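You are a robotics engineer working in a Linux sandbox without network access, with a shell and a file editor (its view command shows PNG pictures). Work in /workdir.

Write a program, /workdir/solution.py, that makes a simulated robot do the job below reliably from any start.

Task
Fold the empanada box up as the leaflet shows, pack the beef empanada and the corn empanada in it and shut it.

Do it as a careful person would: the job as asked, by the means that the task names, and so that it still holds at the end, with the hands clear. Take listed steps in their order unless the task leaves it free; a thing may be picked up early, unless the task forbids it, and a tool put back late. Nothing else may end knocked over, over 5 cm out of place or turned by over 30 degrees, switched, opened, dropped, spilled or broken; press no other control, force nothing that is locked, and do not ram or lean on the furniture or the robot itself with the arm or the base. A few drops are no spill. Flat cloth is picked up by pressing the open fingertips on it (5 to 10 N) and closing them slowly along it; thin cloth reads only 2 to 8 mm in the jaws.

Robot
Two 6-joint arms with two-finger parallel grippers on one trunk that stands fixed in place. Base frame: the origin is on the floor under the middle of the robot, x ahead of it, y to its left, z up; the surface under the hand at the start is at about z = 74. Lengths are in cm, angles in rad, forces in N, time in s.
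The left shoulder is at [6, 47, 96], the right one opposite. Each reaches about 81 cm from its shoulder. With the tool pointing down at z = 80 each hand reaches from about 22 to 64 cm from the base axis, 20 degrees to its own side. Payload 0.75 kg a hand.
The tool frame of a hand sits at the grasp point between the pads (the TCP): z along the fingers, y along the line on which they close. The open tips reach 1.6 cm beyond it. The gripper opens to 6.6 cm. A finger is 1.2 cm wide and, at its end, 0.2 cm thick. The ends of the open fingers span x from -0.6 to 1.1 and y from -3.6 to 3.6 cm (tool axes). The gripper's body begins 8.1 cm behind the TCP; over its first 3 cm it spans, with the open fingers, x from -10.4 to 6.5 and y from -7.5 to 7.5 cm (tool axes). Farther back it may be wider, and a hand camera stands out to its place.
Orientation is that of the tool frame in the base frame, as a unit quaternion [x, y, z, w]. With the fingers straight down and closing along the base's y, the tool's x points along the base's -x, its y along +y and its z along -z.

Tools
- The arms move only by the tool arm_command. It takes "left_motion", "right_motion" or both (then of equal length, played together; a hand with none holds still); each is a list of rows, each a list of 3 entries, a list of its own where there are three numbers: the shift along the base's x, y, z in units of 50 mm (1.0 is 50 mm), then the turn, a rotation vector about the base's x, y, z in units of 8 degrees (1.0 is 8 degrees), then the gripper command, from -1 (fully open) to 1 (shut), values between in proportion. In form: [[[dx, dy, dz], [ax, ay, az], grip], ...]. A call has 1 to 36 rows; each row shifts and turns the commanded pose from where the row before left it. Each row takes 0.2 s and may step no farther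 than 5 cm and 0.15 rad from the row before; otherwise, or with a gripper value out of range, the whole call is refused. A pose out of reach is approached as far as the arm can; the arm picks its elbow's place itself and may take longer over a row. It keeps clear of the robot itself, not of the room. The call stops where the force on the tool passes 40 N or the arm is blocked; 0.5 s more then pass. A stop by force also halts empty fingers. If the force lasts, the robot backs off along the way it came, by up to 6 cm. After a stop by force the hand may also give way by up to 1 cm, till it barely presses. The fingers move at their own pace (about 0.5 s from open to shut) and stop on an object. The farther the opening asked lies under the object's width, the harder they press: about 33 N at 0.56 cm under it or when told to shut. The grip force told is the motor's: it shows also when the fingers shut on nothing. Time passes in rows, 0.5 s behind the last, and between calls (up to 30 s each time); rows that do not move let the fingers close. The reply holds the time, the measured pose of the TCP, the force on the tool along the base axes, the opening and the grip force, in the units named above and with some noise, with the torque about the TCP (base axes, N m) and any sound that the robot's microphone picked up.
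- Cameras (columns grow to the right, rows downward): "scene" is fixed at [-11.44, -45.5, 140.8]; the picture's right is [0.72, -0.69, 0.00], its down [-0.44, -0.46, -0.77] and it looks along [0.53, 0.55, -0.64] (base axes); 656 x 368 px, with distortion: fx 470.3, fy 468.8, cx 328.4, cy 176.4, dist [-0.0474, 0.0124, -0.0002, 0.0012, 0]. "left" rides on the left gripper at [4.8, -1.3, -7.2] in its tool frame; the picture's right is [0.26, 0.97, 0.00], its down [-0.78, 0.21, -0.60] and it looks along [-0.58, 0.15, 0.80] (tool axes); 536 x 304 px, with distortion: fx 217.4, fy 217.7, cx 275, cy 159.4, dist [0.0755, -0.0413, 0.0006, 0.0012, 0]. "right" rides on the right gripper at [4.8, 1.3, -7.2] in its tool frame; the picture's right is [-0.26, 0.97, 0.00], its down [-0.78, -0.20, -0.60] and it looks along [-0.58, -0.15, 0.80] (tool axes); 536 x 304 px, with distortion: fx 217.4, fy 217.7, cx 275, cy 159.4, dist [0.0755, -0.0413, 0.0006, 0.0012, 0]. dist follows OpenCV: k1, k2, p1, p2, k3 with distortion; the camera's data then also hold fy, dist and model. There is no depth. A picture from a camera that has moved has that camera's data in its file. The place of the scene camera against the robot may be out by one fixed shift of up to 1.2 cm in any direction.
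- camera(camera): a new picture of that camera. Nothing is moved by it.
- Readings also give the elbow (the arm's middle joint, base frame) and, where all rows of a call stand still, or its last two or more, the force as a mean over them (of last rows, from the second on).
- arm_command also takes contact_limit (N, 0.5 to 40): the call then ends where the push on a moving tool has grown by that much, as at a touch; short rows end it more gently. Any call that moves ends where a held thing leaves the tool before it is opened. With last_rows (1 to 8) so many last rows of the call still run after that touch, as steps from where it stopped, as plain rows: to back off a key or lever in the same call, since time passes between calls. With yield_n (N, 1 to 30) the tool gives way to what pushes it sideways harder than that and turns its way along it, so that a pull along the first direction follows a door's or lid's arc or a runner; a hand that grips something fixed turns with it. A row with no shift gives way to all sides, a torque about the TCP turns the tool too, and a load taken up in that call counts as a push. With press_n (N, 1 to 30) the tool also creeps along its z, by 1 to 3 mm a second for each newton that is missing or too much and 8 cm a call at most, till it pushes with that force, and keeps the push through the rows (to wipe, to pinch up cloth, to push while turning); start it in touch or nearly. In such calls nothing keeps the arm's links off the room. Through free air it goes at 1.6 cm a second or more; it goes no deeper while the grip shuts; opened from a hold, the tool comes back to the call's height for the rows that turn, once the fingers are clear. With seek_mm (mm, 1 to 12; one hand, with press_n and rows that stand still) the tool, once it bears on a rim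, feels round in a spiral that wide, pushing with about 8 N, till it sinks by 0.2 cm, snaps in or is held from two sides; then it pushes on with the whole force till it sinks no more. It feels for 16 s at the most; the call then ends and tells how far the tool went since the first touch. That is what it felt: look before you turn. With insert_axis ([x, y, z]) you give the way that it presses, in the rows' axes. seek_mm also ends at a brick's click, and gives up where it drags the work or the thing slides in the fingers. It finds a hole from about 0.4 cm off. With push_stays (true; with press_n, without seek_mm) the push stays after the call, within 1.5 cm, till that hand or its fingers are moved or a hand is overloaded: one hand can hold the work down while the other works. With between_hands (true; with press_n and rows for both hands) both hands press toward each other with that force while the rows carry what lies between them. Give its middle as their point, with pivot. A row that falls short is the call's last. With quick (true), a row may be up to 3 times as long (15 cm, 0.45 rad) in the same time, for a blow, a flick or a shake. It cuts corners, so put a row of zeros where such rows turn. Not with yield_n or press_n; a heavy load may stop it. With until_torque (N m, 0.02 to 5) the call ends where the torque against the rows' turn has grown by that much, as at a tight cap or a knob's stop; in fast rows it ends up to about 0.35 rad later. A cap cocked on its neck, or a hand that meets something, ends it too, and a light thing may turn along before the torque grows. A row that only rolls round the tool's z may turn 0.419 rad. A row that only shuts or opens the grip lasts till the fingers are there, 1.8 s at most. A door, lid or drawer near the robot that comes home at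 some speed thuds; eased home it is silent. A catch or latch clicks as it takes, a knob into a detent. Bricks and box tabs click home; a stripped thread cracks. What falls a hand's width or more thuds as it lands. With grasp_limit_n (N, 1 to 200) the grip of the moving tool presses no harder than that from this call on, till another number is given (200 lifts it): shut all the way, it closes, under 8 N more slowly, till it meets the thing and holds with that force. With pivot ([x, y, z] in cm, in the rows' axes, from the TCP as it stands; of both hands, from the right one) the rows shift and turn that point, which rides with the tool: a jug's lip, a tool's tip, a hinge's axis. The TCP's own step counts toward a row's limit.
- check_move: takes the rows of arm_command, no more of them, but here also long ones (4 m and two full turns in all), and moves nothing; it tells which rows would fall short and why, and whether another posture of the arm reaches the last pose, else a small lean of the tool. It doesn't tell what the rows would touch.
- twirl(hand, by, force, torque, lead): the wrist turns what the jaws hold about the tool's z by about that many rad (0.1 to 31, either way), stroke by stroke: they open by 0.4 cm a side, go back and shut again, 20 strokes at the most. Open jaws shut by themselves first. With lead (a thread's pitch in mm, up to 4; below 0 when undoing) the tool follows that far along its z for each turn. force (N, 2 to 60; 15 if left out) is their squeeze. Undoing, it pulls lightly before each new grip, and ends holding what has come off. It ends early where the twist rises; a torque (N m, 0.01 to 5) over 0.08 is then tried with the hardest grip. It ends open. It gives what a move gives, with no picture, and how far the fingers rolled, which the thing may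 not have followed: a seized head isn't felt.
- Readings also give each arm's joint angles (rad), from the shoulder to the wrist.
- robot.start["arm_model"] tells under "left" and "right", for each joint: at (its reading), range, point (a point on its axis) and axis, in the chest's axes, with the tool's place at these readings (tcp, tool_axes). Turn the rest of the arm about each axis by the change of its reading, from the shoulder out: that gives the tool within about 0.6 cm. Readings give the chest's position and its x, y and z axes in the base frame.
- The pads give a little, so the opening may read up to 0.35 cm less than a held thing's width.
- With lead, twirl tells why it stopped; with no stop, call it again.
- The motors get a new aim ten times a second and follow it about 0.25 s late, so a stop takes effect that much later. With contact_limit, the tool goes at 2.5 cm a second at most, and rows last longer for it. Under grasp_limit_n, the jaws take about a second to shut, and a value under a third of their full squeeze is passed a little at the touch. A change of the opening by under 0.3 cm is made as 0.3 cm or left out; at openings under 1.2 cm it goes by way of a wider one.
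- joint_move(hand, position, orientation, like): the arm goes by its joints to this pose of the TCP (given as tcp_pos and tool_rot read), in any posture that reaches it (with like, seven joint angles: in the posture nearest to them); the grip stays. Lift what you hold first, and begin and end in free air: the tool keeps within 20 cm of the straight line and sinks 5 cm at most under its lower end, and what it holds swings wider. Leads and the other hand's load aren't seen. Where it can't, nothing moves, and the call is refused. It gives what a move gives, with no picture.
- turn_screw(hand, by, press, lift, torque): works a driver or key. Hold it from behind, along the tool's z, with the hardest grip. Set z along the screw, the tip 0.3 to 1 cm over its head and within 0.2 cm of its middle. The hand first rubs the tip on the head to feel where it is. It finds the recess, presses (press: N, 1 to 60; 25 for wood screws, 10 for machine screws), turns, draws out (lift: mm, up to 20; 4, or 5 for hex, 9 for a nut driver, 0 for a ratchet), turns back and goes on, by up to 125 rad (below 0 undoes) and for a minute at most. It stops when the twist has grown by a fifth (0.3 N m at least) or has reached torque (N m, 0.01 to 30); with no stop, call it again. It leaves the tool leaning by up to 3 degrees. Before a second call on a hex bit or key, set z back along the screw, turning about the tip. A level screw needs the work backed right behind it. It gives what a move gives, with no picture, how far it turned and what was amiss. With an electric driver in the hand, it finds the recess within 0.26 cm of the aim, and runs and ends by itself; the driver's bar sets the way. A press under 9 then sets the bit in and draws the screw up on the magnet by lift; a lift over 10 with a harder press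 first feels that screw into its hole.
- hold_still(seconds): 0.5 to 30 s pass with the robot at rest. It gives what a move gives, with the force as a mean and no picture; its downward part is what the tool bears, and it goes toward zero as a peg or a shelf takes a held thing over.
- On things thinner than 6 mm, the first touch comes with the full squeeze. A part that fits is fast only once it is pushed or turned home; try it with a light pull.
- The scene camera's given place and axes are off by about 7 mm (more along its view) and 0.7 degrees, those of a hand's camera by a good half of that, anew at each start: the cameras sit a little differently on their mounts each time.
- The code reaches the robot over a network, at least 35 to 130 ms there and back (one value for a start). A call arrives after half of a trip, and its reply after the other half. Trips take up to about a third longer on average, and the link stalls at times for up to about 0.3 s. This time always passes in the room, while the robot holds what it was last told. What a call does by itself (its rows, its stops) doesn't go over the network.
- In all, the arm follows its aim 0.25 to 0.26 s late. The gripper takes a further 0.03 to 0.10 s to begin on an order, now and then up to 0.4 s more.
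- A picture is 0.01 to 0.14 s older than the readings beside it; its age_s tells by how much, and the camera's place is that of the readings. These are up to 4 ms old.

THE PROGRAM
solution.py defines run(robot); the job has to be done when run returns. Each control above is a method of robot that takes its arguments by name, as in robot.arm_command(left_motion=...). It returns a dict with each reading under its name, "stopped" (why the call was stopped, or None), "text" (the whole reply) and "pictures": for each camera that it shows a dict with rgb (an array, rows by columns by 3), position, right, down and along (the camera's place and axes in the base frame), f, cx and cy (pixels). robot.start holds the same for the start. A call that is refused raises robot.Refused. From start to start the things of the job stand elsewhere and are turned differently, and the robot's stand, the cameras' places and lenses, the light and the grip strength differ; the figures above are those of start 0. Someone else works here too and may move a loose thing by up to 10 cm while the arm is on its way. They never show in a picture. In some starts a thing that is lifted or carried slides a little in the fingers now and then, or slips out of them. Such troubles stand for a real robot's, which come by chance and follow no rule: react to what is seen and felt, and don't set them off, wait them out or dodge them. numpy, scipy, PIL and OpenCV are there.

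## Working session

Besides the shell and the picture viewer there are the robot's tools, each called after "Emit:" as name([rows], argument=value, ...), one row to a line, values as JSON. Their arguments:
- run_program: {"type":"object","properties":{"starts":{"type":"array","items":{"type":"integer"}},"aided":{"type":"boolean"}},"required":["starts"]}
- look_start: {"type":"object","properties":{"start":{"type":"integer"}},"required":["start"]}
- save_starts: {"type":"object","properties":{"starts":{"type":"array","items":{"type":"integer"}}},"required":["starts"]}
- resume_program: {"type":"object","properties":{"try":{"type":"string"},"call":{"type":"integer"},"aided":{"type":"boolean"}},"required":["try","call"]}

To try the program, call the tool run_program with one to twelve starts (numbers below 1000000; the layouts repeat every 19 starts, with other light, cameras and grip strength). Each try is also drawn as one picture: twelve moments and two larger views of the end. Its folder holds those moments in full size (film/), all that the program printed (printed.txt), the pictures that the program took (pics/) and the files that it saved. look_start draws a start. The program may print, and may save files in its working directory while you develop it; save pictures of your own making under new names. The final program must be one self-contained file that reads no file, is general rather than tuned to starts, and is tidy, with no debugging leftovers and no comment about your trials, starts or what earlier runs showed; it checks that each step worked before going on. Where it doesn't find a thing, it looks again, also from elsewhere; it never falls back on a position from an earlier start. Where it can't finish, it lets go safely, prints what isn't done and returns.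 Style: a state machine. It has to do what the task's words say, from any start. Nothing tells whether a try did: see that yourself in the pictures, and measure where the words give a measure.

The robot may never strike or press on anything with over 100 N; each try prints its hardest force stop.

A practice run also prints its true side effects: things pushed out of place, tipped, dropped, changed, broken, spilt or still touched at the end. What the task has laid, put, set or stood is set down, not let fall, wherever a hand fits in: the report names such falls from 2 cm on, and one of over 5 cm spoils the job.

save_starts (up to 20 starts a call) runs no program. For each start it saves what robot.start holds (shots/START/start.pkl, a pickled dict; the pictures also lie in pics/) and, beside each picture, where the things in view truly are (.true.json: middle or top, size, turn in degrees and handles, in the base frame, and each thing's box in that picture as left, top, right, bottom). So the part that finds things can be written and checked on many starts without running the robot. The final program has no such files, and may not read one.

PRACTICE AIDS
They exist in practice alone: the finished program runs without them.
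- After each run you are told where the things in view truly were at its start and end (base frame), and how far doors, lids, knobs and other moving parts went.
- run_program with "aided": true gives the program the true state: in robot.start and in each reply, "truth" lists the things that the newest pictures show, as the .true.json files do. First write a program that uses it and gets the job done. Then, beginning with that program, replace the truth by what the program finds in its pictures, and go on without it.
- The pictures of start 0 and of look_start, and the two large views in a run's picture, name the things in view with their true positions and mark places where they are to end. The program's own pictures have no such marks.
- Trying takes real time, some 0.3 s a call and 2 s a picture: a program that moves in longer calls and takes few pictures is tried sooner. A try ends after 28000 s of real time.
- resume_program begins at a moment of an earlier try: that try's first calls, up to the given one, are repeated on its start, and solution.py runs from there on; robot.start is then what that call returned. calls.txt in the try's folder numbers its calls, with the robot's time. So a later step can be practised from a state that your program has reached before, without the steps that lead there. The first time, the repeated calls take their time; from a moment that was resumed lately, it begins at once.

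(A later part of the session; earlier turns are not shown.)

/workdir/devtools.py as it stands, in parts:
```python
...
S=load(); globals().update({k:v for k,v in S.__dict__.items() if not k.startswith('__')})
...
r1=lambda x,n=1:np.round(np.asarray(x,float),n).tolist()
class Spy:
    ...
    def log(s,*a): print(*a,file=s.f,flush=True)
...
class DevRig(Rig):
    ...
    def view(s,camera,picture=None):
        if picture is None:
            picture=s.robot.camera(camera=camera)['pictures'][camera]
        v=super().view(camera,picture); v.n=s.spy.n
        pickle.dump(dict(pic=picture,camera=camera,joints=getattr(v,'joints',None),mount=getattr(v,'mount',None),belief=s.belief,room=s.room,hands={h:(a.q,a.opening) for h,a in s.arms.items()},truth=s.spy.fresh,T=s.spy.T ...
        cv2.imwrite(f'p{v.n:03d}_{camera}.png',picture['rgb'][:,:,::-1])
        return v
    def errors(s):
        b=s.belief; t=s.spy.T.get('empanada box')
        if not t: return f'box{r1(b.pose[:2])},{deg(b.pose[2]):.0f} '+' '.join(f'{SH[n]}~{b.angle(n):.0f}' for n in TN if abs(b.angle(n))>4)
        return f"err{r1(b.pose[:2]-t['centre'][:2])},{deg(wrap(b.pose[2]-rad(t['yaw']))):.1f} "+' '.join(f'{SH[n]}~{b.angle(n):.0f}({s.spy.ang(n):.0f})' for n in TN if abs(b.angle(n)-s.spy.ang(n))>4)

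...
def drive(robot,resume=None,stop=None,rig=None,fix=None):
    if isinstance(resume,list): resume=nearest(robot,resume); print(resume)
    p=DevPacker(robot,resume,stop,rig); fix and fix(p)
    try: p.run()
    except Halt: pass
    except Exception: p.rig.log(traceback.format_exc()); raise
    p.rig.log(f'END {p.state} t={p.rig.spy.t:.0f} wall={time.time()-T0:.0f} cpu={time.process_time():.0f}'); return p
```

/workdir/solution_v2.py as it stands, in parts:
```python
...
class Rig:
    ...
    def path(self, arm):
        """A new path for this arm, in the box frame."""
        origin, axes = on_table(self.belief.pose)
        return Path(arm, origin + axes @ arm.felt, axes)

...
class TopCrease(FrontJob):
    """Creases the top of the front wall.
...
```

```bash
cd /workdir; cat devtools.py; sed -n 195,246p runs/079_start34/calls.txt | tr '\n' ';'
```

```text
"development only: logging, snapshots, truth"
import sys,os,glob,pickle,types,time,re,traceback
def load(parts=None):
    m=types.ModuleType('sol'); sys.modules['sol']=m
    for f in sorted(glob.glob('/workdir/src/[a-y]_*.py')): exec(compile(open(f).read(),f,'exec'),m.__dict__)
    return m
S=load(); globals().update({k:v for k,v in S.__dict__.items() if not k.startswith('__')})
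TN={'front':'front wall','top':'wall top','inner':'inner wall','back':'back wall','lid':'lid','flap':'lid flap','side+':'right side','side-':'left side','front ear+':'right front ear','front ear-':'left front ear','back ear+':'right back ear','back ear-':'left back ear','wing+':'right lid wing','wing-':'left lid wing'}
SH={'front':'F','top':'T','inner':'I','back':'B','lid':'L','flap':'Fl','side+':'S+','side-':'S-','front ear+':'Ef+','front ear-':'Ef-','back ear+':'Eb+','back ear-':'Eb-','wing+':'W+','wing-':'W-'}
r1=lambda x,n=1:np.round(np.asarray(x,float),n).tolist()
class Spy:
    "wraps the robot: counts calls, keeps the newest truth, logs"
    def __init__(s,robot,n=0): s._r=robot; s.n=n; s.start=robot.start; s.Refused=robot.Refused; s.T={}; s.last={}; s.t=0; s.f=open('log.txt','w'); s.note(robot.start); s.tag=''; s.t=0
    def note(s,r):
        s.fresh={t['name']:t for t in r.get('truth',[]) or []}; s.T.update(s.fresh); s.t=r.get('time_s',s.t)
    def log(s,*a): print(*a,file=s.f,flush=True)
    def ang(s,n): return s.T.get('empanada box '+TN[n],{}).get('now',0)
    def pose(s): b=s.T['empanada box']; return b['centre'][0],b['centre'][1],rad(b['yaw'])
    def state(s,names=None):
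        b=s.fresh.get('empanada box'); o=f"{b['centre'][0]},{b['centre'][1]},{b['yaw']:.0f}"+(f" z{b['centre'][2]-74.15:.1f}" if b['centre'][2]>74.25 else '')+(f" t{b['tilt']}" if b['tilt'] else '') if b else 'box?'
        last=s.last; now={n:(lambda a:round(a,1) if abs(a)<6 and abs(a)>0.45 else round(a))(s.fresh['empanada box '+t]['now']) for n,t in TN.items() if 'empanada box '+t in s.fresh}
        s.last={**last,**now}; return o+' '+' '.join(f'{SH[n]}={a}' for n,a in now.items() if a!=last.get(n,0))
    def __getattr__(s,k):
        def call(**kw):
            r=getattr(s._r,k)(**kw); s.n+=1; s.note(r); return r
        return call
def sheet(ims,cols,path='/workdir/v/a.png'):
    h,w=ims[0].shape[:2]; ims=[cv2.resize(i,(w,h)) for i in ims]
    while len(ims)%cols: ims.append(np.zeros_like(ims[0]))
    cv2.imwrite(path,np.vstack([np.hstack(ims[i:i+cols]) for i in range(0,len(ims),cols)]))
def draw(view,m,sc=1):
    im=cv2.resize(view.rgb[...,::-1].astype(np.uint8),None,fx=sc,fy=sc,interpolation=cv2.INTER_CUBIC)
    if m is not None:
        for uv,k,ok,h in zip(m.pixels,m.kind,m.matched,~m.shown):
            if ok or not h: cv2.circle(im,tuple(np.round((uv+0.5)*sc-0.5).astype(int).tolist()),1,[(0,255,0),(255,255,0),(255,0,255)][k] if ok else (0,0,255),-1)
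    return im
def light(view):
    if view is None: return None
    v=View.__new__(View); v.__dict__.update({k:view.__dict__[k] for k in ('R','t','focal','centre','size','hands','mount','camera','joints')}); return v
class DevRig(Rig):
    def __init__(s,robot,n=0):
        s.spy=Spy(robot,n); super().__init__(s.spy); s.log=s.spy.log; s.keep=True
    def play(s,*paths,tag='',**kw):
        err=None
        try: super().play(*paths,**kw)
        except Trouble as e: err=e
        if isinstance(err,NoWay):
            for p in paths:
                q=s.belief.joints(p.arm.hand,vec([k[0] for k in p.keys]),vec([k[1] for k in p.keys]),sag=False); m=joint_margin(q); k=m.argmin(); s.log('NOWAY',p.arm.hand,k,len(m),r1(q[k],2),r1(p.keys[k][0]))
        o=f'{s.spy.n} {tag or sys._getframe(1).f_code.co_name}'
        if o.endswith('travel') and not err: return
        for p in paths:
            a=p.arm; P,R=a.pose(); P2,R2=a.aim(); e=(P+R@a.pivot-P2-R2@a.pivot)@p.axes
            o+=f" |{a.hand[0]} e{r1(e,2)} {deg(norm(rotvec(R@R2.T))):.1f} F{r1(vec(s.reply[a.hand+'_ft_force'])@p.axes,0)}".replace('.0,',',').replace('.0]',']').replace(', ',',')+(f" o{a.opening}/{s.reply[a.hand+'_finger_force']:.0f}" if a.opening<6.5 and a.opening>0.03 else '')
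        ex=[l for l in s.reply['text'].split('\n') if l and not l.startswith(('time_s','left_','right_','chest','left joints','right joints','stops so far'))]
        s.log(o,'|',s.spy.state(),*ex,*([f'TROUBLE {err}'] if err else []))
        if err: raise err
    def send(s,keys):
        d=super().send(keys)
        if d is not None: s.log(s.spy.n,'STOP at key',d,s.reply['stopped'],s.spy.state())
        return d
    def wait(s,t): super().wait(t); s.log(s.spy.n,'wait',s.spy.state())
    def jump(s,arm,q): s.log(s.spy.n,'JUMP',arm.hand,r1(arm.q-q,3)); super().jump(arm,q)
    def view(s,camera,picture=None):
        if picture is None:
            picture=s.robot.camera(camera=camera)['pictures'][camera]
        v=super().view(camera,picture); v.n=s.spy.n
        pickle.dump(dict(pic=picture,camera=camera,joints=getattr(v,'joints',None),mount=getattr(v,'mount',None),belief=s.belief,room=s.room,hands={h:(a.q,a.opening) for h,a in s.arms.items()},truth=s.spy.fresh,T=s.spy.T),open(f'v{v.n:03d}_{camera}.pkl','wb'))
        cv2.imwrite(f'p{v.n:03d}_{camera}.png',picture['rgb'][:,:,::-1])
        return v
    def errors(s):
        b=s.belief; t=s.spy.T.get('empanada box')
        if not t: return f'box{r1(b.pose[:2])},{deg(b.pose[2]):.0f} '+' '.join(f'{SH[n]}~{b.angle(n):.0f}' for n in TN if abs(b.angle(n))>4)
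        return f"err{r1(b.pose[:2]-t['centre'][:2])},{deg(wrap(b.pose[2]-rad(t['yaw']))):.1f} "+' '.join(f'{SH[n]}~{b.angle(n):.0f}({s.spy.ang(n):.0f})' for n in TN if abs(b.angle(n)-s.spy.ang(n))>4)

ORIG={k:getattr(S,k) for k in ('match_box','inspect','check_box','move_box','find_pastries','survey')}
def hook(g):
    def match(belief,view,guess=None):
        p0=belief.pose; ok=ORIG['match_box'](belief,view,guess); m=view.marks; d=belief.pose-p0
        if m is not None and hasattr(m,'pixels'): cv2.imwrite(f'p{view.n:03d}_{view.camera}.png',draw(view,m))
        g.log(' ',view.n,'fit',view.camera[0],'ok' if ok else 'BAD',f'{m.matched.sum()}/{m.shown.sum()}' if m is not None else '',f'd{r1(d[:2],2)},{deg(d[2]):.1f}'); return ok
    def told(name):
        def call(rig,*a):
            t=time.process_time()
            try: return ORIG[name](rig,*a)
            finally: g.log(g.spy.n,name.upper(),g.errors(),'|',g.spy.state(),f'cpu{time.process_time()-t:.0f}')
        return call
    def move(rig,h,route):
        g.log(f'MOVE {h.hand} {"press" if h.pressed else "grip"} {r1(h.point)} to {r1(route[-1][:2])},{deg(route[-1][2]):.0f} in {len(route)}'); return ORIG['move_box'](rig,h,route)
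    def past(rig,view):
        f=ORIG['find_pastries'](rig,view); g.log(' ',view.n,'pastries',[(r1(p[:2]),round(deg(p[2]))) for p in f],'true',[(t['centre'],t['yaw']) for n,t in g.spy.fresh.items() if n.endswith('empanada')]); return f
    S.match_box=match; S.move_box=move; S.find_pastries=past
    for k in ('inspect','check_box','survey'): setattr(S,k,told(k))
class Halt(BaseException): pass
class DevPacker(Packer):
    def __init__(s,robot,resume=None,stop=None,rig=None):
        S.Rig=lambda r:(rig or DevRig)(r,resume[1] if resume else 0); super().__init__(robot); g=s.rig; hook(g); s.snaps={}; s.stop=stop
        if resume:
            s.snaps={k:v for k,v in pickle.load(open(glob.glob(f'/workdir/runs/{resume[0]}*')[0]+'/snaps.pkl','rb')).items() if k<=resume[1]}
            own,rg=pickle.loads(s.snaps[resume[1]]); s.__dict__.update(own); g.spy.T=rg.pop('T'); g.__dict__.update(rg); g.left,g.right=g.arms['left'],g.arms['right']; g.read(robot.start)
            for a in g.arms.values():
                a.felt=ZERO; a.calibrated=True; a.view.__dict__.setdefault('hands',a.view.__dict__.get('covered')); g.jump(a,a.aim_q)
    def snap(s):
        g=s.rig
        for a in g.arms.values(): a.view=light(a.view)
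        s.snaps[g.spy.n]=pickle.dumps(({k:v for k,v in s.__dict__.items() if k not in('rig','snaps','stop')},dict(T=g.spy.T,**{k:getattr(g,k) for k in ('belief','room','wary','clicks','squeeze','arms')})))
        pickle.dump(s.snaps,open('snaps.pkl','wb'))
    def step(s):
        s.rig.log(f'== {s.rig.spy.n} {s.state} t={s.rig.spy.t:.0f} wall={time.time()-T0:.0f} cpu={time.process_time():.0f}'); s.snap()
        if s.stop and s.stop(s): raise Halt
        try: return super().step()
        except (Trouble,GiveUp) as e: s.rig.log(f'!! {s.state}: {type(e).__name__} {e} @',*(f.name for f in traceback.extract_tb(e.__traceback__)[2:])); raise
    def choose(s,jobs,*a):
        t=time.process_time(); r=super().choose(jobs,*a); hand,way,hold,job=r; b=s.rig.belief
        s.rig.log(f'JOB {type(job).__name__} {job.name} {job.stance(s.rig,b.pose)[0]:.2f} {hand} {way} hold',hold and (r1(hold.spot[:2]),hold.lean),f'at {r1(b.pose[:2])},{deg(b.pose[2]):.0f} cpu{time.process_time()-t:.0f}'); return r
T0=time.time()
def nearest(robot,cands):
    def d(c):
        rg=pickle.loads(pickle.load(open(glob.glob(f'/workdir/runs/{c[0]}*')[0]+'/snaps.pkl','rb'))[c[1]])[1]
        return sum(norm(a.read_p-robot.start[h+'_tcp_pos']) for h,a in rg['arms'].items())
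    return min(cands,key=d)
def drive(robot,resume=None,stop=None,rig=None,fix=None):
    if isinstance(resume,list): resume=nearest(robot,resume); print(resume)
    p=DevPacker(robot,resume,stop,rig); fix and fix(p)
    try: p.run()
    except Halt: pass
    except Exception: p.rig.log(traceback.format_exc()); raise
    p.rig.log(f'END {p.state} t={p.rig.spy.t:.0f} wall={time.time()-T0:.0f} cpu={time.process_time():.0f}'); return p
195 638.0 s arm_command;196 658.6 s hold_still;197 662.3 s arm_command;198 666.3 s arm_command;199 667.9 s arm_command;200 674.1 s arm_command;201 676.4 s arm_command;202 676.5 s camera;203 676.6 s camera;204 685.2 s arm_command;205 685.3 s camera;206 688.2 s arm_command;207 691.3 s arm_command;208 693.7 s arm_command;209 696.4 s arm_command;210 696.4 s camera;211 696.5 s camera;212 700.2 s arm_command;213 706.0 s arm_command;214 706.1 s camera;215 708.1 s arm_command;216 709.5 s arm_command;217 710.8 s arm_command;218 713.6 s arm_command;219 713.6 s camera;220 715.6 s arm_command;221 717.4 s arm_command;222 718.8 s arm_command;223 722.7 s arm_command;224 724.8 s arm_command;225 728.5 s arm_command;226 731.7 s arm_command;227 736.2 s arm_command;228 738.7 s arm_command;229 741.1 s arm_command;230 743.3 s arm_command;231 748.4 s arm_command;232 754.2 s arm_command;233 754.2 s camera;234 754.3 s camera;235 764.5 s arm_command;236 764.5 s camera;237 780.2 s arm_command;238 786.0 s arm_command;239 786.1 s camera;240 788.2 s arm_command;241 789.5 s arm_command;242 790.9 s arm_command;243 794.5 s arm_command;244 794.5 s camera;245 796.4 s arm_command;246 801.5 s arm_command;
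```

```bash
cd /workdir; cat > solution.py <<'E'
import sys; sys.path.insert(0,'/workdir')
from devtools import *
def run(robot):
    D=S.TopCrease.deepen
    def deepen(self,rig,arm,way):
        try: D(self,rig,arm,way)
        except Trouble:
            rig.view(arm.hand); rig.view('scene'); rig.log('DEEPEN FAILED opening',arm.opening,'felt',r1(arm.felt,2),rig.errors()); raise
    S.TopCrease.deepen=deepen
    drive(robot,stop=lambda s:s.state not in('survey','sides','ears','front') or s.troubles['front']>=3)
E
```

```text
(no output)
```

Emit:
run_program(starts=[34,53], aided=true)

```text
start 34: the program ran to its end; ended at 937 s after 303 calls; force stops 1, the hardest at 40 N; side effects: none; picture: runs/080_start34/film.png
truly, at the start (base frame, cm): empanada box middle [38.0, 11.0, 74.1], turned -9.0 degrees; beef empanada middle [51.8, -19.4, 76.1], turned -90.0 degrees; empanada box inside top [38.0, 11.1, 74.3], turned -9.0 degrees; corn empanada middle [41.9, -18.2, 76.1], turned -105.0 degrees; serving board middle [46.9, -18.8, 74.4], turned -97.0 degrees; empanada box left side middle [27.7, 12.7, 74.1], turned to 0.0 degrees (shut 90.0, open 0.0); empanada box front wall middle [36.4, 1.2, 74.1], turned to -0.0 degrees (shut 90.0, open 0.0); empanada box left front ear middle [26.1, 2.6, 74.1], turned to -0.0 degrees (shut 90.0, open 0.0); empanada box back wall middle [39.6, 20.8, 74.1], turned to -0.0 degrees (shut 90.0, open 0.0); empanada box wall top middle [36.0, -1.4, 74.1], turned to -0.0 degrees (shut 90.0, open 0.0); empanada box left back ear middle [29.3, 22.4, 74.1], turned to 0.0 degrees (shut 90.0, open 0.0); empanada box right side middle [48.3, 9.3, 74.1], turned to 0.0 degrees (shut 90.0, open 0.0);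 empanada box inner wall middle [35.5, -3.9, 74.1], turned to 0.0 degrees (shut 90.0, open 0.0); empanada box right front ear middle [46.6, -0.8, 74.1], turned to -0.0 degrees (shut 90.0, open 0.0); empanada box right back ear middle [49.8, 19.0, 74.1], turned to 0.0 degrees (shut 90.0, open 0.0); empanada box lid middle [41.1, 30.0, 74.1], turned to 0.0 degrees (shut 90.0, open 0.0)
truly, at the end (base frame, cm): empanada box middle [29.9, 22.4, 74.1], turned -176.0 degrees; beef empanada middle [51.8, -19.4, 76.1], turned -90.0 degrees; empanada box inside top [30.0, 22.2, 74.3], turned -176.0 degrees; corn empanada middle [41.9, -18.2, 76.1], turned -105.0 degrees; empanada box wall top middle [29.4, 29.7, 78.7], turned to 80.1 degrees (shut 90.0, open 0.0); empanada box inner wall middle [29.4, 29.3, 76.5], turned to 98.9 degrees (shut 90.0, open 0.0); empanada box front wall middle [29.4, 30.0, 76.4], turned to 89.4 degrees (shut 90.0, open 0.0); empanada box right side middle [21.8, 21.8, 76.4], turned to 89.1 degrees (shut 90.0, open 0.0); empanada box left side middle [38.1, 23.0, 76.4], turned to 89.2 degrees (shut 90.0, open 0.0); empanada box right back ear middle [24.8, 14.6, 76.4], turned to 89.3 degrees (shut 90.0, open 0.0); empanada box left back ear middle [36.1, 15.5, 76.4], turned to 89.6 degrees (shut 90.0, open 0.0); empanada box back wall middle [30.6, 12.5, 74.1], turned to 0.0 degrees (shut 90.0, open 0.0); empanada box lid middle [31.3, 3.1, 74.1], turned to -0.0 degrees (shut 90.0, open 0.0); empanada box right lid wing middle [21.9, 2.1, 74.2], turned to 0.1 degrees (shut 90.0, open 0.0); empanada box left lid wing middle [40.7, 3.5, 74.2], turned to 0.1 degrees (shut 90.0, open 0.0); serving board middle [46.9, -18.8, 74.4], turned -97.0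 degrees
truly, parts that move: empanada box left side turns from 90 (shut) to 0 (open) degrees: 0 at the start, 0 to 138.6 on the way, 89.2 at the end; empanada box front wall turns from 90 (shut) to 0 (open) degrees: -0 at the start, -0 to 90.5 on the way, 89.4 at the end; empanada box left front ear turns from 90 (shut) to 0 (open) degrees: -0 at the start, -5.9 to 121.9 on the way, 89.6 at the end; empanada box back wall turns from 90 (shut) to 0 (open) degrees: -0 at the start, -1.8 to 1 on the way, 0 at the end; empanada box wall top turns from 90 (shut) to 0 (open) degrees: -0 at the start, -0.1 to 108 on the way, 80.1 at the end; empanada box left back ear turns from 90 (shut) to 0 (open) degrees: 0 at the start, -6.6 to 150 on the way, 89.6 at the end; empanada box right side turns from 90 (shut) to 0 (open) degrees: 0 at the start, 0 to 136.8 on the way, 89.1 at the end; empanada box inner wall turns from 90 (shut) to 0 (open) degrees: 0 at the start, 0 to 109.1 on the way, 98.9 at the end
sides: stopped in row 24 (right hand): the force on the tool passed its limit at 40 N (the readings are from after the stop); the commanded pose is now the measured one
sides: the box is not where it was

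start 53: the program ran to its end; ended at 862 s after 267 calls; force stops 0; side effects: none; picture: runs/080_start53/film.png
truly, at the start (base frame, cm): empanada box middle [38.0, 11.0, 74.1], turned -9.0 degrees; beef empanada middle [51.8, -19.4, 76.1], turned -90.0 degrees; empanada box inside top [38.0, 11.1, 74.3], turned -9.0 degrees; corn empanada middle [41.9, -18.2, 76.1], turned -105.0 degrees; serving board middle [46.9, -18.8, 74.4], turned -97.0 degrees; empanada box left side middle [27.7, 12.7, 74.1], turned to 0.0 degrees (shut 90.0, open 0.0); empanada box left front ear middle [26.1, 2.6, 74.1], turned to -0.0 degrees (shut 90.0, open 0.0); empanada box front wall middle [36.4, 1.2, 74.1], turned to -0.0 degrees (shut 90.0, open 0.0); empanada box wall top middle [36.0, -1.4, 74.1], turned to -0.0 degrees (shut 90.0, open 0.0); empanada box inner wall middle [35.5, -3.9, 74.1], turned to 0.0 degrees (shut 90.0, open 0.0); empanada box left back ear middle [29.3, 22.4, 74.1], turned to 0.0 degrees (shut 90.0, open 0.0); empanada box back wall middle [39.6, 20.8, 74.1], turned to -0.0 degrees (shut 90.0, open 0.0); empanada box right side middle [48.3, 9.3, 74.1], turned to 0.0 degrees (shut 90.0, open 0.0); empanada box right front ear middle [46.6, -0.8, 74.1], turned to -0.0 degrees (shut 90.0, open 0.0); empanada box left lid wing middle [31.9, 31.9, 74.1], turned to 0.0 degrees (shut 90.0, open 0.0); empanada box right back ear middle [49.8, 19.0, 74.1], turned to 0.0 degrees (shut 90.0, open 0.0)
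truly, at the end (base frame, cm): empanada box middle [30.1, 21.3, 74.1], turned -176.0 degrees; beef empanada middle [51.8, -19.4, 76.1], turned -90.0 degrees; empanada box inside top [30.1, 21.1, 74.3], turned -176.0 degrees; corn empanada middle [41.9, -18.2, 76.1], turned -105.0 degrees; empanada box wall top middle [29.6, 28.6, 78.7], turned to 80.3 degrees (shut 90.0, open 0.0); empanada box inner wall middle [29.6, 28.2, 76.5], turned to 98.6 degrees (shut 90.0, open 0.0); empanada box front wall middle [29.5, 28.9, 76.4], turned to 89.4 degrees (shut 90.0, open 0.0); empanada box left side middle [38.2, 21.8, 76.4], turned to 88.8 degrees (shut 90.0, open 0.0); empanada box right side middle [21.9, 20.7, 76.4], turned to 88.8 degrees (shut 90.0, open 0.0); empanada box left back ear middle [36.2, 14.3, 76.4], turned to 89.6 degrees (shut 90.0, open 0.0); empanada box right back ear middle [24.9, 13.5, 76.4], turned to 89.6 degrees (shut 90.0, open 0.0); empanada box back wall middle [30.8, 11.4, 74.2], turned to 0.0 degrees (shut 90.0, open 0.0); empanada box lid middle [31.4, 2.0, 74.2], turned to -0.0 degrees (shut 90.0, open 0.0); empanada box left lid wing middle [40.8, 2.4, 74.2], turned to 0.4 degrees (shut 90.0, open 0.0); empanada box right lid wing middle [22.1, 1.0, 74.2], turned to 0.2 degrees (shut 90.0, open 0.0); serving board middle [46.9, -18.8, 74.4], turned -97.0 degrees
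truly, parts that move: empanada box left side turns from 90 (shut) to 0 (open) degrees: 0 at the start, 0 to 136.5 on the way, 88.8 at the end; empanada box left front ear turns from 90 (shut) to 0 (open) degrees: -0 at the start, -2.7 to 122.7 on the way, 89.6 at the end; empanada box front wall turns from 90 (shut) to 0 (open) degrees: -0 at the start, -0 to 90.5 on the way, 89.4 at the end; empanada box wall top turns from 90 (shut) to 0 (open) degrees: -0 at the start, -0.2 to 107 on the way, 80.3 at the end; empanada box inner wall turns from 90 (shut) to 0 (open) degrees: 0 at the start, 0 to 108.6 on the way, 98.6 at the end; empanada box left back ear turns from 90 (shut) to 0 (open) degrees: 0 at the start, -2.4 to 150 on the way, 89.6 at the end; empanada box back wall turns from 90 (shut) to 0 (open) degrees: -0 at the start, -1.9 to 0.7 on the way, 0 at the end; empanada box right side turns from 90 (shut) to 0 (open) degrees: 0 at the start, 0 to 136.1 on the way, 88.8 at the end
```

```bash
cd /workdir; cp solution.py dev34.py; cp solution_v2.py solution.py; for r in 080_start34 080_start53; do echo $r; awk '/JOB TopCrease/{p=1} p' runs/$r/log.txt | head -34 | cut -c1-190; done; echo; grep -h " deepen " runs/07[0-8]*/log.txt runs/06[4-9]*/log.txt | cut -c1-150 | head -70
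```

```text
080_start34
JOB TopCrease top 0.64 left (0, 0, 1, 22) hold ([0.0, 5.0], 40) at [29.3, 21.8],-176 cpu5
  253 fit r ok 39/47 d[-0.09, 0.09],0.4
253 CHECK_BOX err[-0.4, -0.2],0.8  | 29.7,22.1,-176  cpu0
254 take_hold |r e[0.23,-0.33,0.08] 0.3 F[2,5,10] | 29.8,22.2,-176 
255 take_hold |r e[0.31,-0.25,0.05] 0.8 F[-5,-11,17] | 29.7,22.1,-176 
256 take_hold |r e[0.33,-0.25,0.04] 0.8 F[1,1,25] | 29.7,22.1,-176 
  258 fit l ok 53/70 d[-0.04, 0.08],-0.3
258 CHECK_BOX err[-0.5, -0.1],0.5  | 29.7,22.1,-176  cpu0
259 touch_down |l e[0.46,-0.16,-0.07] 0.8 F[6,-5,18] | 29.7,22.1,-176 
260 lift_edge |l e[0.26,0.16,0.03] 1.0 F[6,-17,7] |r e[0.32,-0.27,0.06] 0.7 F[3,17,29] | 29.7,22.1,-176 
261 lift_edge |l e[0.21,0.31,-0.04] 1.1 F[1,-10,4] | 29.7,22.1,-176 T=18 I=36
262 take_edge |l e[0.25,-0.03,-0.07] 0.4 F[0,1,3] |r e[0.29,-0.28,0.03] 0.7 F[1,4,26] | 29.7,22.1,-176 F=0.6 T=3.8 I=14
263 take_edge |l e[-0.09,0.16,0.03] 0.4 F[1,2,2] o0.23/23 | 29.7,22.1,-176 F=3.5 T=14 I=35
264 perform |l e[-0.05,-0.06,-0.18] 0.2 F[-3,-2,-7] o0.2/23 | 29.7,22.2,-176 z0.1 t1 F=66 T=0.7 I=3.4 B=1.0 S+=75 S-=76 Ef+=82 Ef-=82
265 deepen |l e[0.05,-0.14,-0.11] 0.2 F[1,-6,3] o0.23/23 | 29.7,22.2,-176 F=68 T=0 I=5.9 B=0 S+=74 S-=75 Ef-=83
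266 perform |l e[0.04,-0.19,0.26] 0.5 F[3,-3,8] o0.27/23 | 29.7,22.2,-176 F=2.9 T=107 I=20 S+=75 S-=76 Ef+=76 Ef-=76
267 wait 29.7,22.2,-176 F=2.4 T=108 Ef+=77 Ef-=77
268 perform |l e[-0.01,0.04,-0.14] 0.4 F[0,-0,-3] o3.04/0 | 29.7,22.2,-176 F=12 T=64 I=11 Ef+=72 Ef-=72
270 run |r e[0.08,-0.21,0.01] 0.7 F[-5,-7,-3] | 29.8,22.3,-176 F=13
  273 fit l ok 293/386 d[0.15, 0.18],-0.4
  274 fit s ok 251/319 d[-0.02, -0.05],-0.0
274 INSPECT err[-0.5, -0.2],0.1 I~6(11) S+~80(75) S-~83(76) | 29.8,22.3,-176  cpu3
== 274 front t=867 wall=989 cpu=47
JOB FrontRoll front 0.62 left (0, 0, 1, 38) hold ([0.0, 5.0], 40) at [29.3, 22.1],-176 cpu0
  277 fit r ok 32/51 d[-0.03, -0.03],0.4
277 CHECK_BOX err[-0.5, -0.2],0.5 I~6(11) S+~80(75) S-~83(76) | 29.8,22.3,-176  cpu0
278 take_hold |r e[0.14,-0.12,0.08] 0.4 F[4,5,10] | 29.8,22.4,-176 
279 take_hold |r e[0.31,0.09,0.04] 1.2 F[-4,-7,20] | 29.7,22.1,-176 
280 take_hold |r e[0.33,0.09,0.03] 1.3 F[-1,-2,23] | 29.7,22.1,-176 
  282 fit l ok 38/61 d[-0.03, 0.35],-0.7
282 CHECK_BOX err[-0.4, 0.3],-0.3 I~6(11) S+~80(75) S-~83(76) | 29.7,22.1,-176  cpu0
283 touch_down |l e[-0.01,-0.1,-0.04] 0.3 F[4,-1,8] | 29.7,22.1,-176 
284 perform |l e[-0.07,0.14,0.14] 1.0 F[2,-6,3] | 29.7,22.1,-176 F=80 T=55 S+=74 S-=74 Ef+=94 Ef-=93
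285 roll |l e[0.21,0.41,0.2] 1.0 F[2,-0,1] o4.84/1 | 29.7,22.1,-176 F=86 T=67 I=21 S+=82 S-=83 Ef+=106 Ef-=105
080_start53
JOB TopCrease top 0.55 left (0, 0, 1, 22) hold ([0.0, 5.0], 40) at [29.6, 21.0],-176 cpu5
  217 fit r ok 37/53 d[0.03, 0.11],0.3
217 CHECK_BOX err[-0.3, -0.0],-0.1  | 29.9,21.1,-176  cpu0
218 take_hold |r e[0.36,-0.17,0.11] 0.6 F[4,5,9] | 29.9,21.2,-176 
219 take_hold |r e[0.52,-0.05,0.08] 1.2 F[-6,-6,19] | 29.8,21.1,-176 
220 take_hold |r e[0.53,-0.06,0.04] 1.3 F[1,1,27] | 29.8,21.1,-176 
  222 fit l ok 47/62 d[-0.19, -0.13],0.3
222 CHECK_BOX err[-0.4, -0.2],0.2  | 29.8,21.1,-176  cpu0
223 touch_down |l e[0.2,0.03,-0] 0.4 F[-0,0,3] | 29.8,21.1,-176 
224 lift_edge |l e[0.27,0.17,0.05] 1.0 F[2,-17,2] |r e[0.51,-0.08,0.07] 1.1 F[2,12,31] | 29.8,21.1,-176 
225 lift_edge |l e[0.25,0.44,0.12] 1.5 F[-0,-8,1] | 29.8,21.1,-176 T=22 I=34
226 take_edge |l e[0.24,-0.08,0.03] 0.3 F[0,1,-0] |r e[0.47,-0.05,0.04] 1.0 F[1,-0,26] | 29.8,21.1,-176 F=0.5 T=6 I=13
227 take_edge |l e[-0.13,0.15,0.17] 0.5 F[4,2,3] o0.19/31 | 29.8,21.1,-176 F=3.2 T=18 I=34
228 perform |l e[-0.03,-0.15,-0.14] 0.3 F[-1,-3,-8] o0.19/31 | 29.8,21.1,-176 t1 F=66 T=2.3 I=2.2 B=0.7 S+=75 S-=75 Ef+=82 Ef-=82
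229 deepen |l e[-0.2,-0.1,0.08] 0.4 F[2,-8,8] o0.23/31 | 29.8,21.1,-176 F=70 T=0 I=4.2 B=0 S+=74 S-=74 Ef+=83 Ef-=83
230 perform |l e[-0.16,-0.15,0.47] 0.4 F[3,-4,10] o0.27/31 | 29.8,21.1,-176 F=6 T=105 I=19 S-=75 Ef+=76 Ef-=76
231 wait 29.8,21.1,-176 F=5.0 T=107 Ef+=77 Ef-=77
232 perform |l e[-0.12,-0.04,0.06] 0.1 F[1,-0,-2] o3.04/0 | 29.8,21.1,-176 F=15 T=63 I=10 Ef+=72 Ef-=73
234 run |r e[-0.01,-0.1,0.21] 0.4 F[-4,-7,-2] | 30.0,21.2,-176 
  237 fit l ok 330/381 d[0.26, 0.32],-0.3
  238 fit s ok 61/72 d[0.05, -0.01],0.0
238 INSPECT err[-0.3, 0.0],-0.1 I~6(10) S+~80(74) S-~82(75) | 30.0,21.2,-176  cpu3
== 238 front t=790 wall=910 cpu=41
JOB FrontRoll front 0.64 left (0, 0, 1, 38) hold ([0.0, 5.0], 40) at [29.7, 21.2],-176 cpu0
  241 fit r ok 35/55 d[0.07, -0.07],0.9
241 CHECK_BOX err[-0.2, -0.0],0.8 I~6(10) S+~80(74) S-~82(75) | 30.0,21.2,-176  cpu0
242 take_hold |r e[0,0.11,0.09] 0.1 F[3,5,8] | 30.0,21.3,-176 
243 take_hold |r e[0.08,0.25,0.04] 1.4 F[-1,-4,20] | 30.0,21.1,-176 F=16
244 take_hold |r e[0.09,0.26,0.04] 1.4 F[-3,-3,24] | 29.9,21.1,-176 
  246 fit l ok 44/65 d[-0.06, 0.32],-0.6
246 CHECK_BOX err[-0.2, 0.4],0.1 I~6(10) S+~80(74) S-~82(75) | 29.9,21.1,-176  cpu0
247 touch_down |l e[-0.17,-0.23,0.02] 0.5 F[4,-1,6] | 29.9,21.1,-176 
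248 perform |l e[-0.07,0.23,0.3] 0.6 F[2,-6,2] | 29.9,21.1,-176 F=80 T=55 S+=73 S-=74 Ef+=94 Ef-=93
249 roll |l e[0.16,0.48,0.42] 0.9 F[2,-1,1] o4.83/2 | 29.9,21.1,-176 F=86 T=66 I=20 S+=81 S-=82 Ef+=107 Ef-=106

405 deepen |l e[0.16,-0.07,-0.15] 0.3 F[2,-1,4] o0.24/33 | 39.2,16.9,170 F=34 T=34 I=9
250 deepen |l e[0.03,-0.18,0.02] 0.2 F[-1,-7,11] o0.21/33 | 29.6,23.0,-178 F=68 T=0 I=5.2 B=0 S+=75 S-=75 Ef+=83 Ef-=83
270 deepen |l e[-0.12,-0.38,0.39] 0.6 F[2,-8,14] o0.22/32 | 35.6,18.9,177 F=68 T=-3.2 I=7 B=0 S+=73 S-=74 Ef+=82 Ef-=82
271 deepen |l e[0.24,0.02,-0.11] 0.4 F[3,-5,3] o0.22/32 | 35.6,18.9,177 F=70 T=-1.7 I=8 S+=72 Ef-=83
272 deepen |l e[0.22,0.07,-0.05] 0.3 F[-3,-0,1] o0.22/32 | 35.6,18.9,177 F=71 T=-2.3 I=5.7
239 deepen |l e[-0.03,-0.2,0.11] 0.2 F[3,-9,15] o0.23/33 | 30.9,21.1,-179 F=69 T=0 I=5.0 B=0 S-=74 Ef+=83 Ef-=82
240 deepen |l e[0.08,0.08,-0.02] 0.4 F[1,-4,4] o0.23/34 | 30.9,21.1,-179 F=72 T=-2.3 I=7 Ef+=84 Ef-=83
241 deepen |l e[0.29,-0.05,-0.13] 0.3 F[-2,-1,-1] o0.23/33 | 30.9,21.1,-179 F=70 T=-0.8 I=5.9 S+=75 Ef+=83 Ef-=82
237 deepen |l e[-0.22,0.05,0.07] 0.3 F[3,-7,6] o0.23/28 | 33.4,20.4,-177 F=70 T=-0.7 I=4.3 B=0 S+=74 S-=74 Ef+=83 Ef-=83
249 deepen |l e[-0.04,-0.45,0.37] 0.4 F[2,-10,14] o0.2/33 | 34.3,19.6,166 T=-0.7 I=5.9 B=0 S+=74 S-=74
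250 deepen |l e[0.08,0.04,-0.01] 0.2 F[-1,-4,6] o0.23/34 | 34.3,19.6,166 F=71 T=-1.2 I=6 Ef+=83 Ef-=83
251 deepen |l e[0.43,0.09,-0.11] 0.9 F[1,-1,0] o0.23/33 | 34.3,19.6,166 F=70 T=-1.4
299 deepen |l e[0.06,-0.41,0.2] 0.3 F[2,-7,6] o0.24/26 | 36.3,19.1,176 F=66 T=0 B=0 S+=75 Ef+=82 Ef-=81
300 deepen |l e[0.18,-0.26,0.06] 0.2 F[1,-6,2] o0.24/26 | 36.3,19.1,176 F=67 T=1.0 I=8 S+=74 S-=73 Ef-=82
301 deepen |l e[0.29,-0.28,-0.02] 0.7 F[-2,-1,-1] o0.21/26 | 36.3,19.1,176 F=66 T=1.2 Ef-=81
256 deepen |l e[0.07,-0.19,0.07] 0.4 F[-2,-6,8] o0.22/26 | 31.3,20.7,175 F=68 T=0 I=5.3 S-=74 Ef+=82
231 deepen |l e[-0.13,-0.2,0.21] 0.3 F[5,-8,10] o0.22/33 | 35.1,19.1,-178 F=68 T=-0.5 I=4.1 S+=75 S-=74 Ef+=83
232 deepen |l e[-0.08,-0,0.06] 0.1 F[3,-5,2] o0.23/33 | 35.1,19.1,-178 F=70 T=-0.6 I=6 Ef-=83
233 deepen |l e[-0.02,0.04,0.02] 0.3 F[-1,-2,-1] o0.22/33 | 35.2,19.0,-178 T=-0.5 I=4.9 Ef-=82
351 deepen |l e[-0.1,-0.31,0.33] 0.1 F[4,-8,12] o0.2/32 | 32.7,19.6,-180 F=67 T=-0.7 I=6 B=0 S+=71 S-=74 Ef-=82
352 deepen |l e[-0.01,-0.01,0.11] 0.3 F[3,-4,4] o0.23/32 | 32.7,19.6,-180 F=69 T=0.5 I=7 Ef+=81
353 deepen |l e[0.19,0.01,-0.12] 0.7 F[-3,1,-1] o0.22/33 | 32.7,19.5,-180 F=68 T=1.2 I=5.9
251 deepen |l e[-0.08,-0.29,0.34] 0.4 F[3,-11,17] o0.23/22 | 32.0,19.9,180 F=67 T=-0.6 I=5.0 B=0 Ef+=82 Ef-=82
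252 deepen |l e[0.26,-0.06,-0.02] 0.3 F[3,-5,4] o0.23/22 | 32.0,19.9,180 F=68 T=1.7 I=7 S+=73 S-=74
253 deepen |l e[0.43,0.05,-0.07] 0.6 F[-3,-1,-1] o0.23/22 | 32.0,19.9,180 F=69 T=0 I=5.7 Ef-=83
301 deepen |l e[0.07,0.11,-0.03] 0.1 F[5,-7,4] o0.23/33 | 31.0,20.6,-176 F=72 T=-2.7 I=5.0 B=0 S-=75 Ef+=83 Ef-=84
246 deepen |l e[0.1,-0.18,-0.06] 0.2 F[2,-5,7] o0.22/33 | 32.3,20.8,179 F=67 T=1.1 I=6 B=0 S+=75 Ef+=82 Ef-=82
242 deepen |l e[0.05,-0.27,0.04] 0.4 F[3,-6,9] o0.23/34 | 32.9,18.5,170 F=67 T=0 I=5.8 S+=73 S-=74 Ef-=82
278 deepen |l e[0,-0,-0] 0.0 F[1,-2,1] o1.82/0 | 35.1,18.3,-179  stopped in row 1 (right hand): the force on the tool passed its limit at 40 N (the re
!! front: Trouble stopped in row 1 (right hand): the force on the tool passed its limit at 40 N (the readings are from after the stop); the commanded 
306 deepen |l e[-0.04,0.01,0.02] 0.1 F[5,-5,2] o0.24/23 | 35.0,18.1,-179 F=66 T=1.7 I=6 Ef+=81 Ef-=82
405 deepen |l e[-0.04,-1.4,0] 0.9 F[3,-12,8] o1.15/33 | 39.2,16.7,169 F=17 T=70 I=20 B=0 L=31 Ef+=72 Ef-=72
406 deepen |l e[0.04,-1.2,0.04] 0.9 F[3,-11,7] o1.44/33 | 39.3,16.7,169 F=10 T=72 I=36
```

```bash
cd /workdir; grep "^==" runs/080_start34/log.txt | tail -4; python3 - <<'E'
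import cv2,numpy as np,glob
fs=['240_left','243_left','248_left','257_left','272_left','275_left','284_left','294_left','393_left']
ims=[]
for f in fs:
    im=cv2.imread(f'runs/079_start34/pics/{f}.png'); cv2.putText(im,f,(4,14),0,0.5,(0,255,255),1); ims.append(im)
cv2.imwrite('v/a.png',np.vstack([np.hstack(ims[i:i+3]) for i in (0,3,6)]))
E
sed -n 176,200p runs/079_start34/calls.txt | tr '\n' ';'; grep -c . runs/079_start34/calls.txt; cat runs/079_start34/pics/272_left.json | head -c 700
```

```text
== 242 front t=767 wall=868 cpu=39
== 274 front t=867 wall=989 cpu=47
== 303 front t=937 wall=1071 cpu=50
== 303 lid t=937 wall=1071 cpu=50
176 564.7 s arm_command;177 569.4 s arm_command;178 590.0 s hold_still;179 594.1 s arm_command;180 598.7 s arm_command;181 600.1 s arm_command;182 606.4 s arm_command;183 610.5 s arm_command;184 610.6 s camera;185 610.7 s camera;186 615.6 s arm_command;187 621.2 s arm_command;188 621.2 s camera;189 623.3 s arm_command;190 624.6 s arm_command;191 626.0 s arm_command;192 630.1 s arm_command;193 630.2 s camera;194 633.9 s arm_command;195 638.0 s arm_command;196 658.6 s hold_still;197 662.3 s arm_command;198 666.3 s arm_command;199 667.9 s arm_command;200 674.1 s arm_command;369
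{"position": [53.25, 29.99, 92.76], "right": [0.1928, -0.963, -0.1879], "down": [-0.4489, -0.2568, 0.8559], "along": [-0.8725, -0.0805, -0.4819], "f": 217.4, "cx": 275.0, "cy": 159.4, "fy": 217.7, "dist": [0.0755, -0.0413, 0.0006, 0.0012, 0], "model": "radial", "age_s": 0.029}
```

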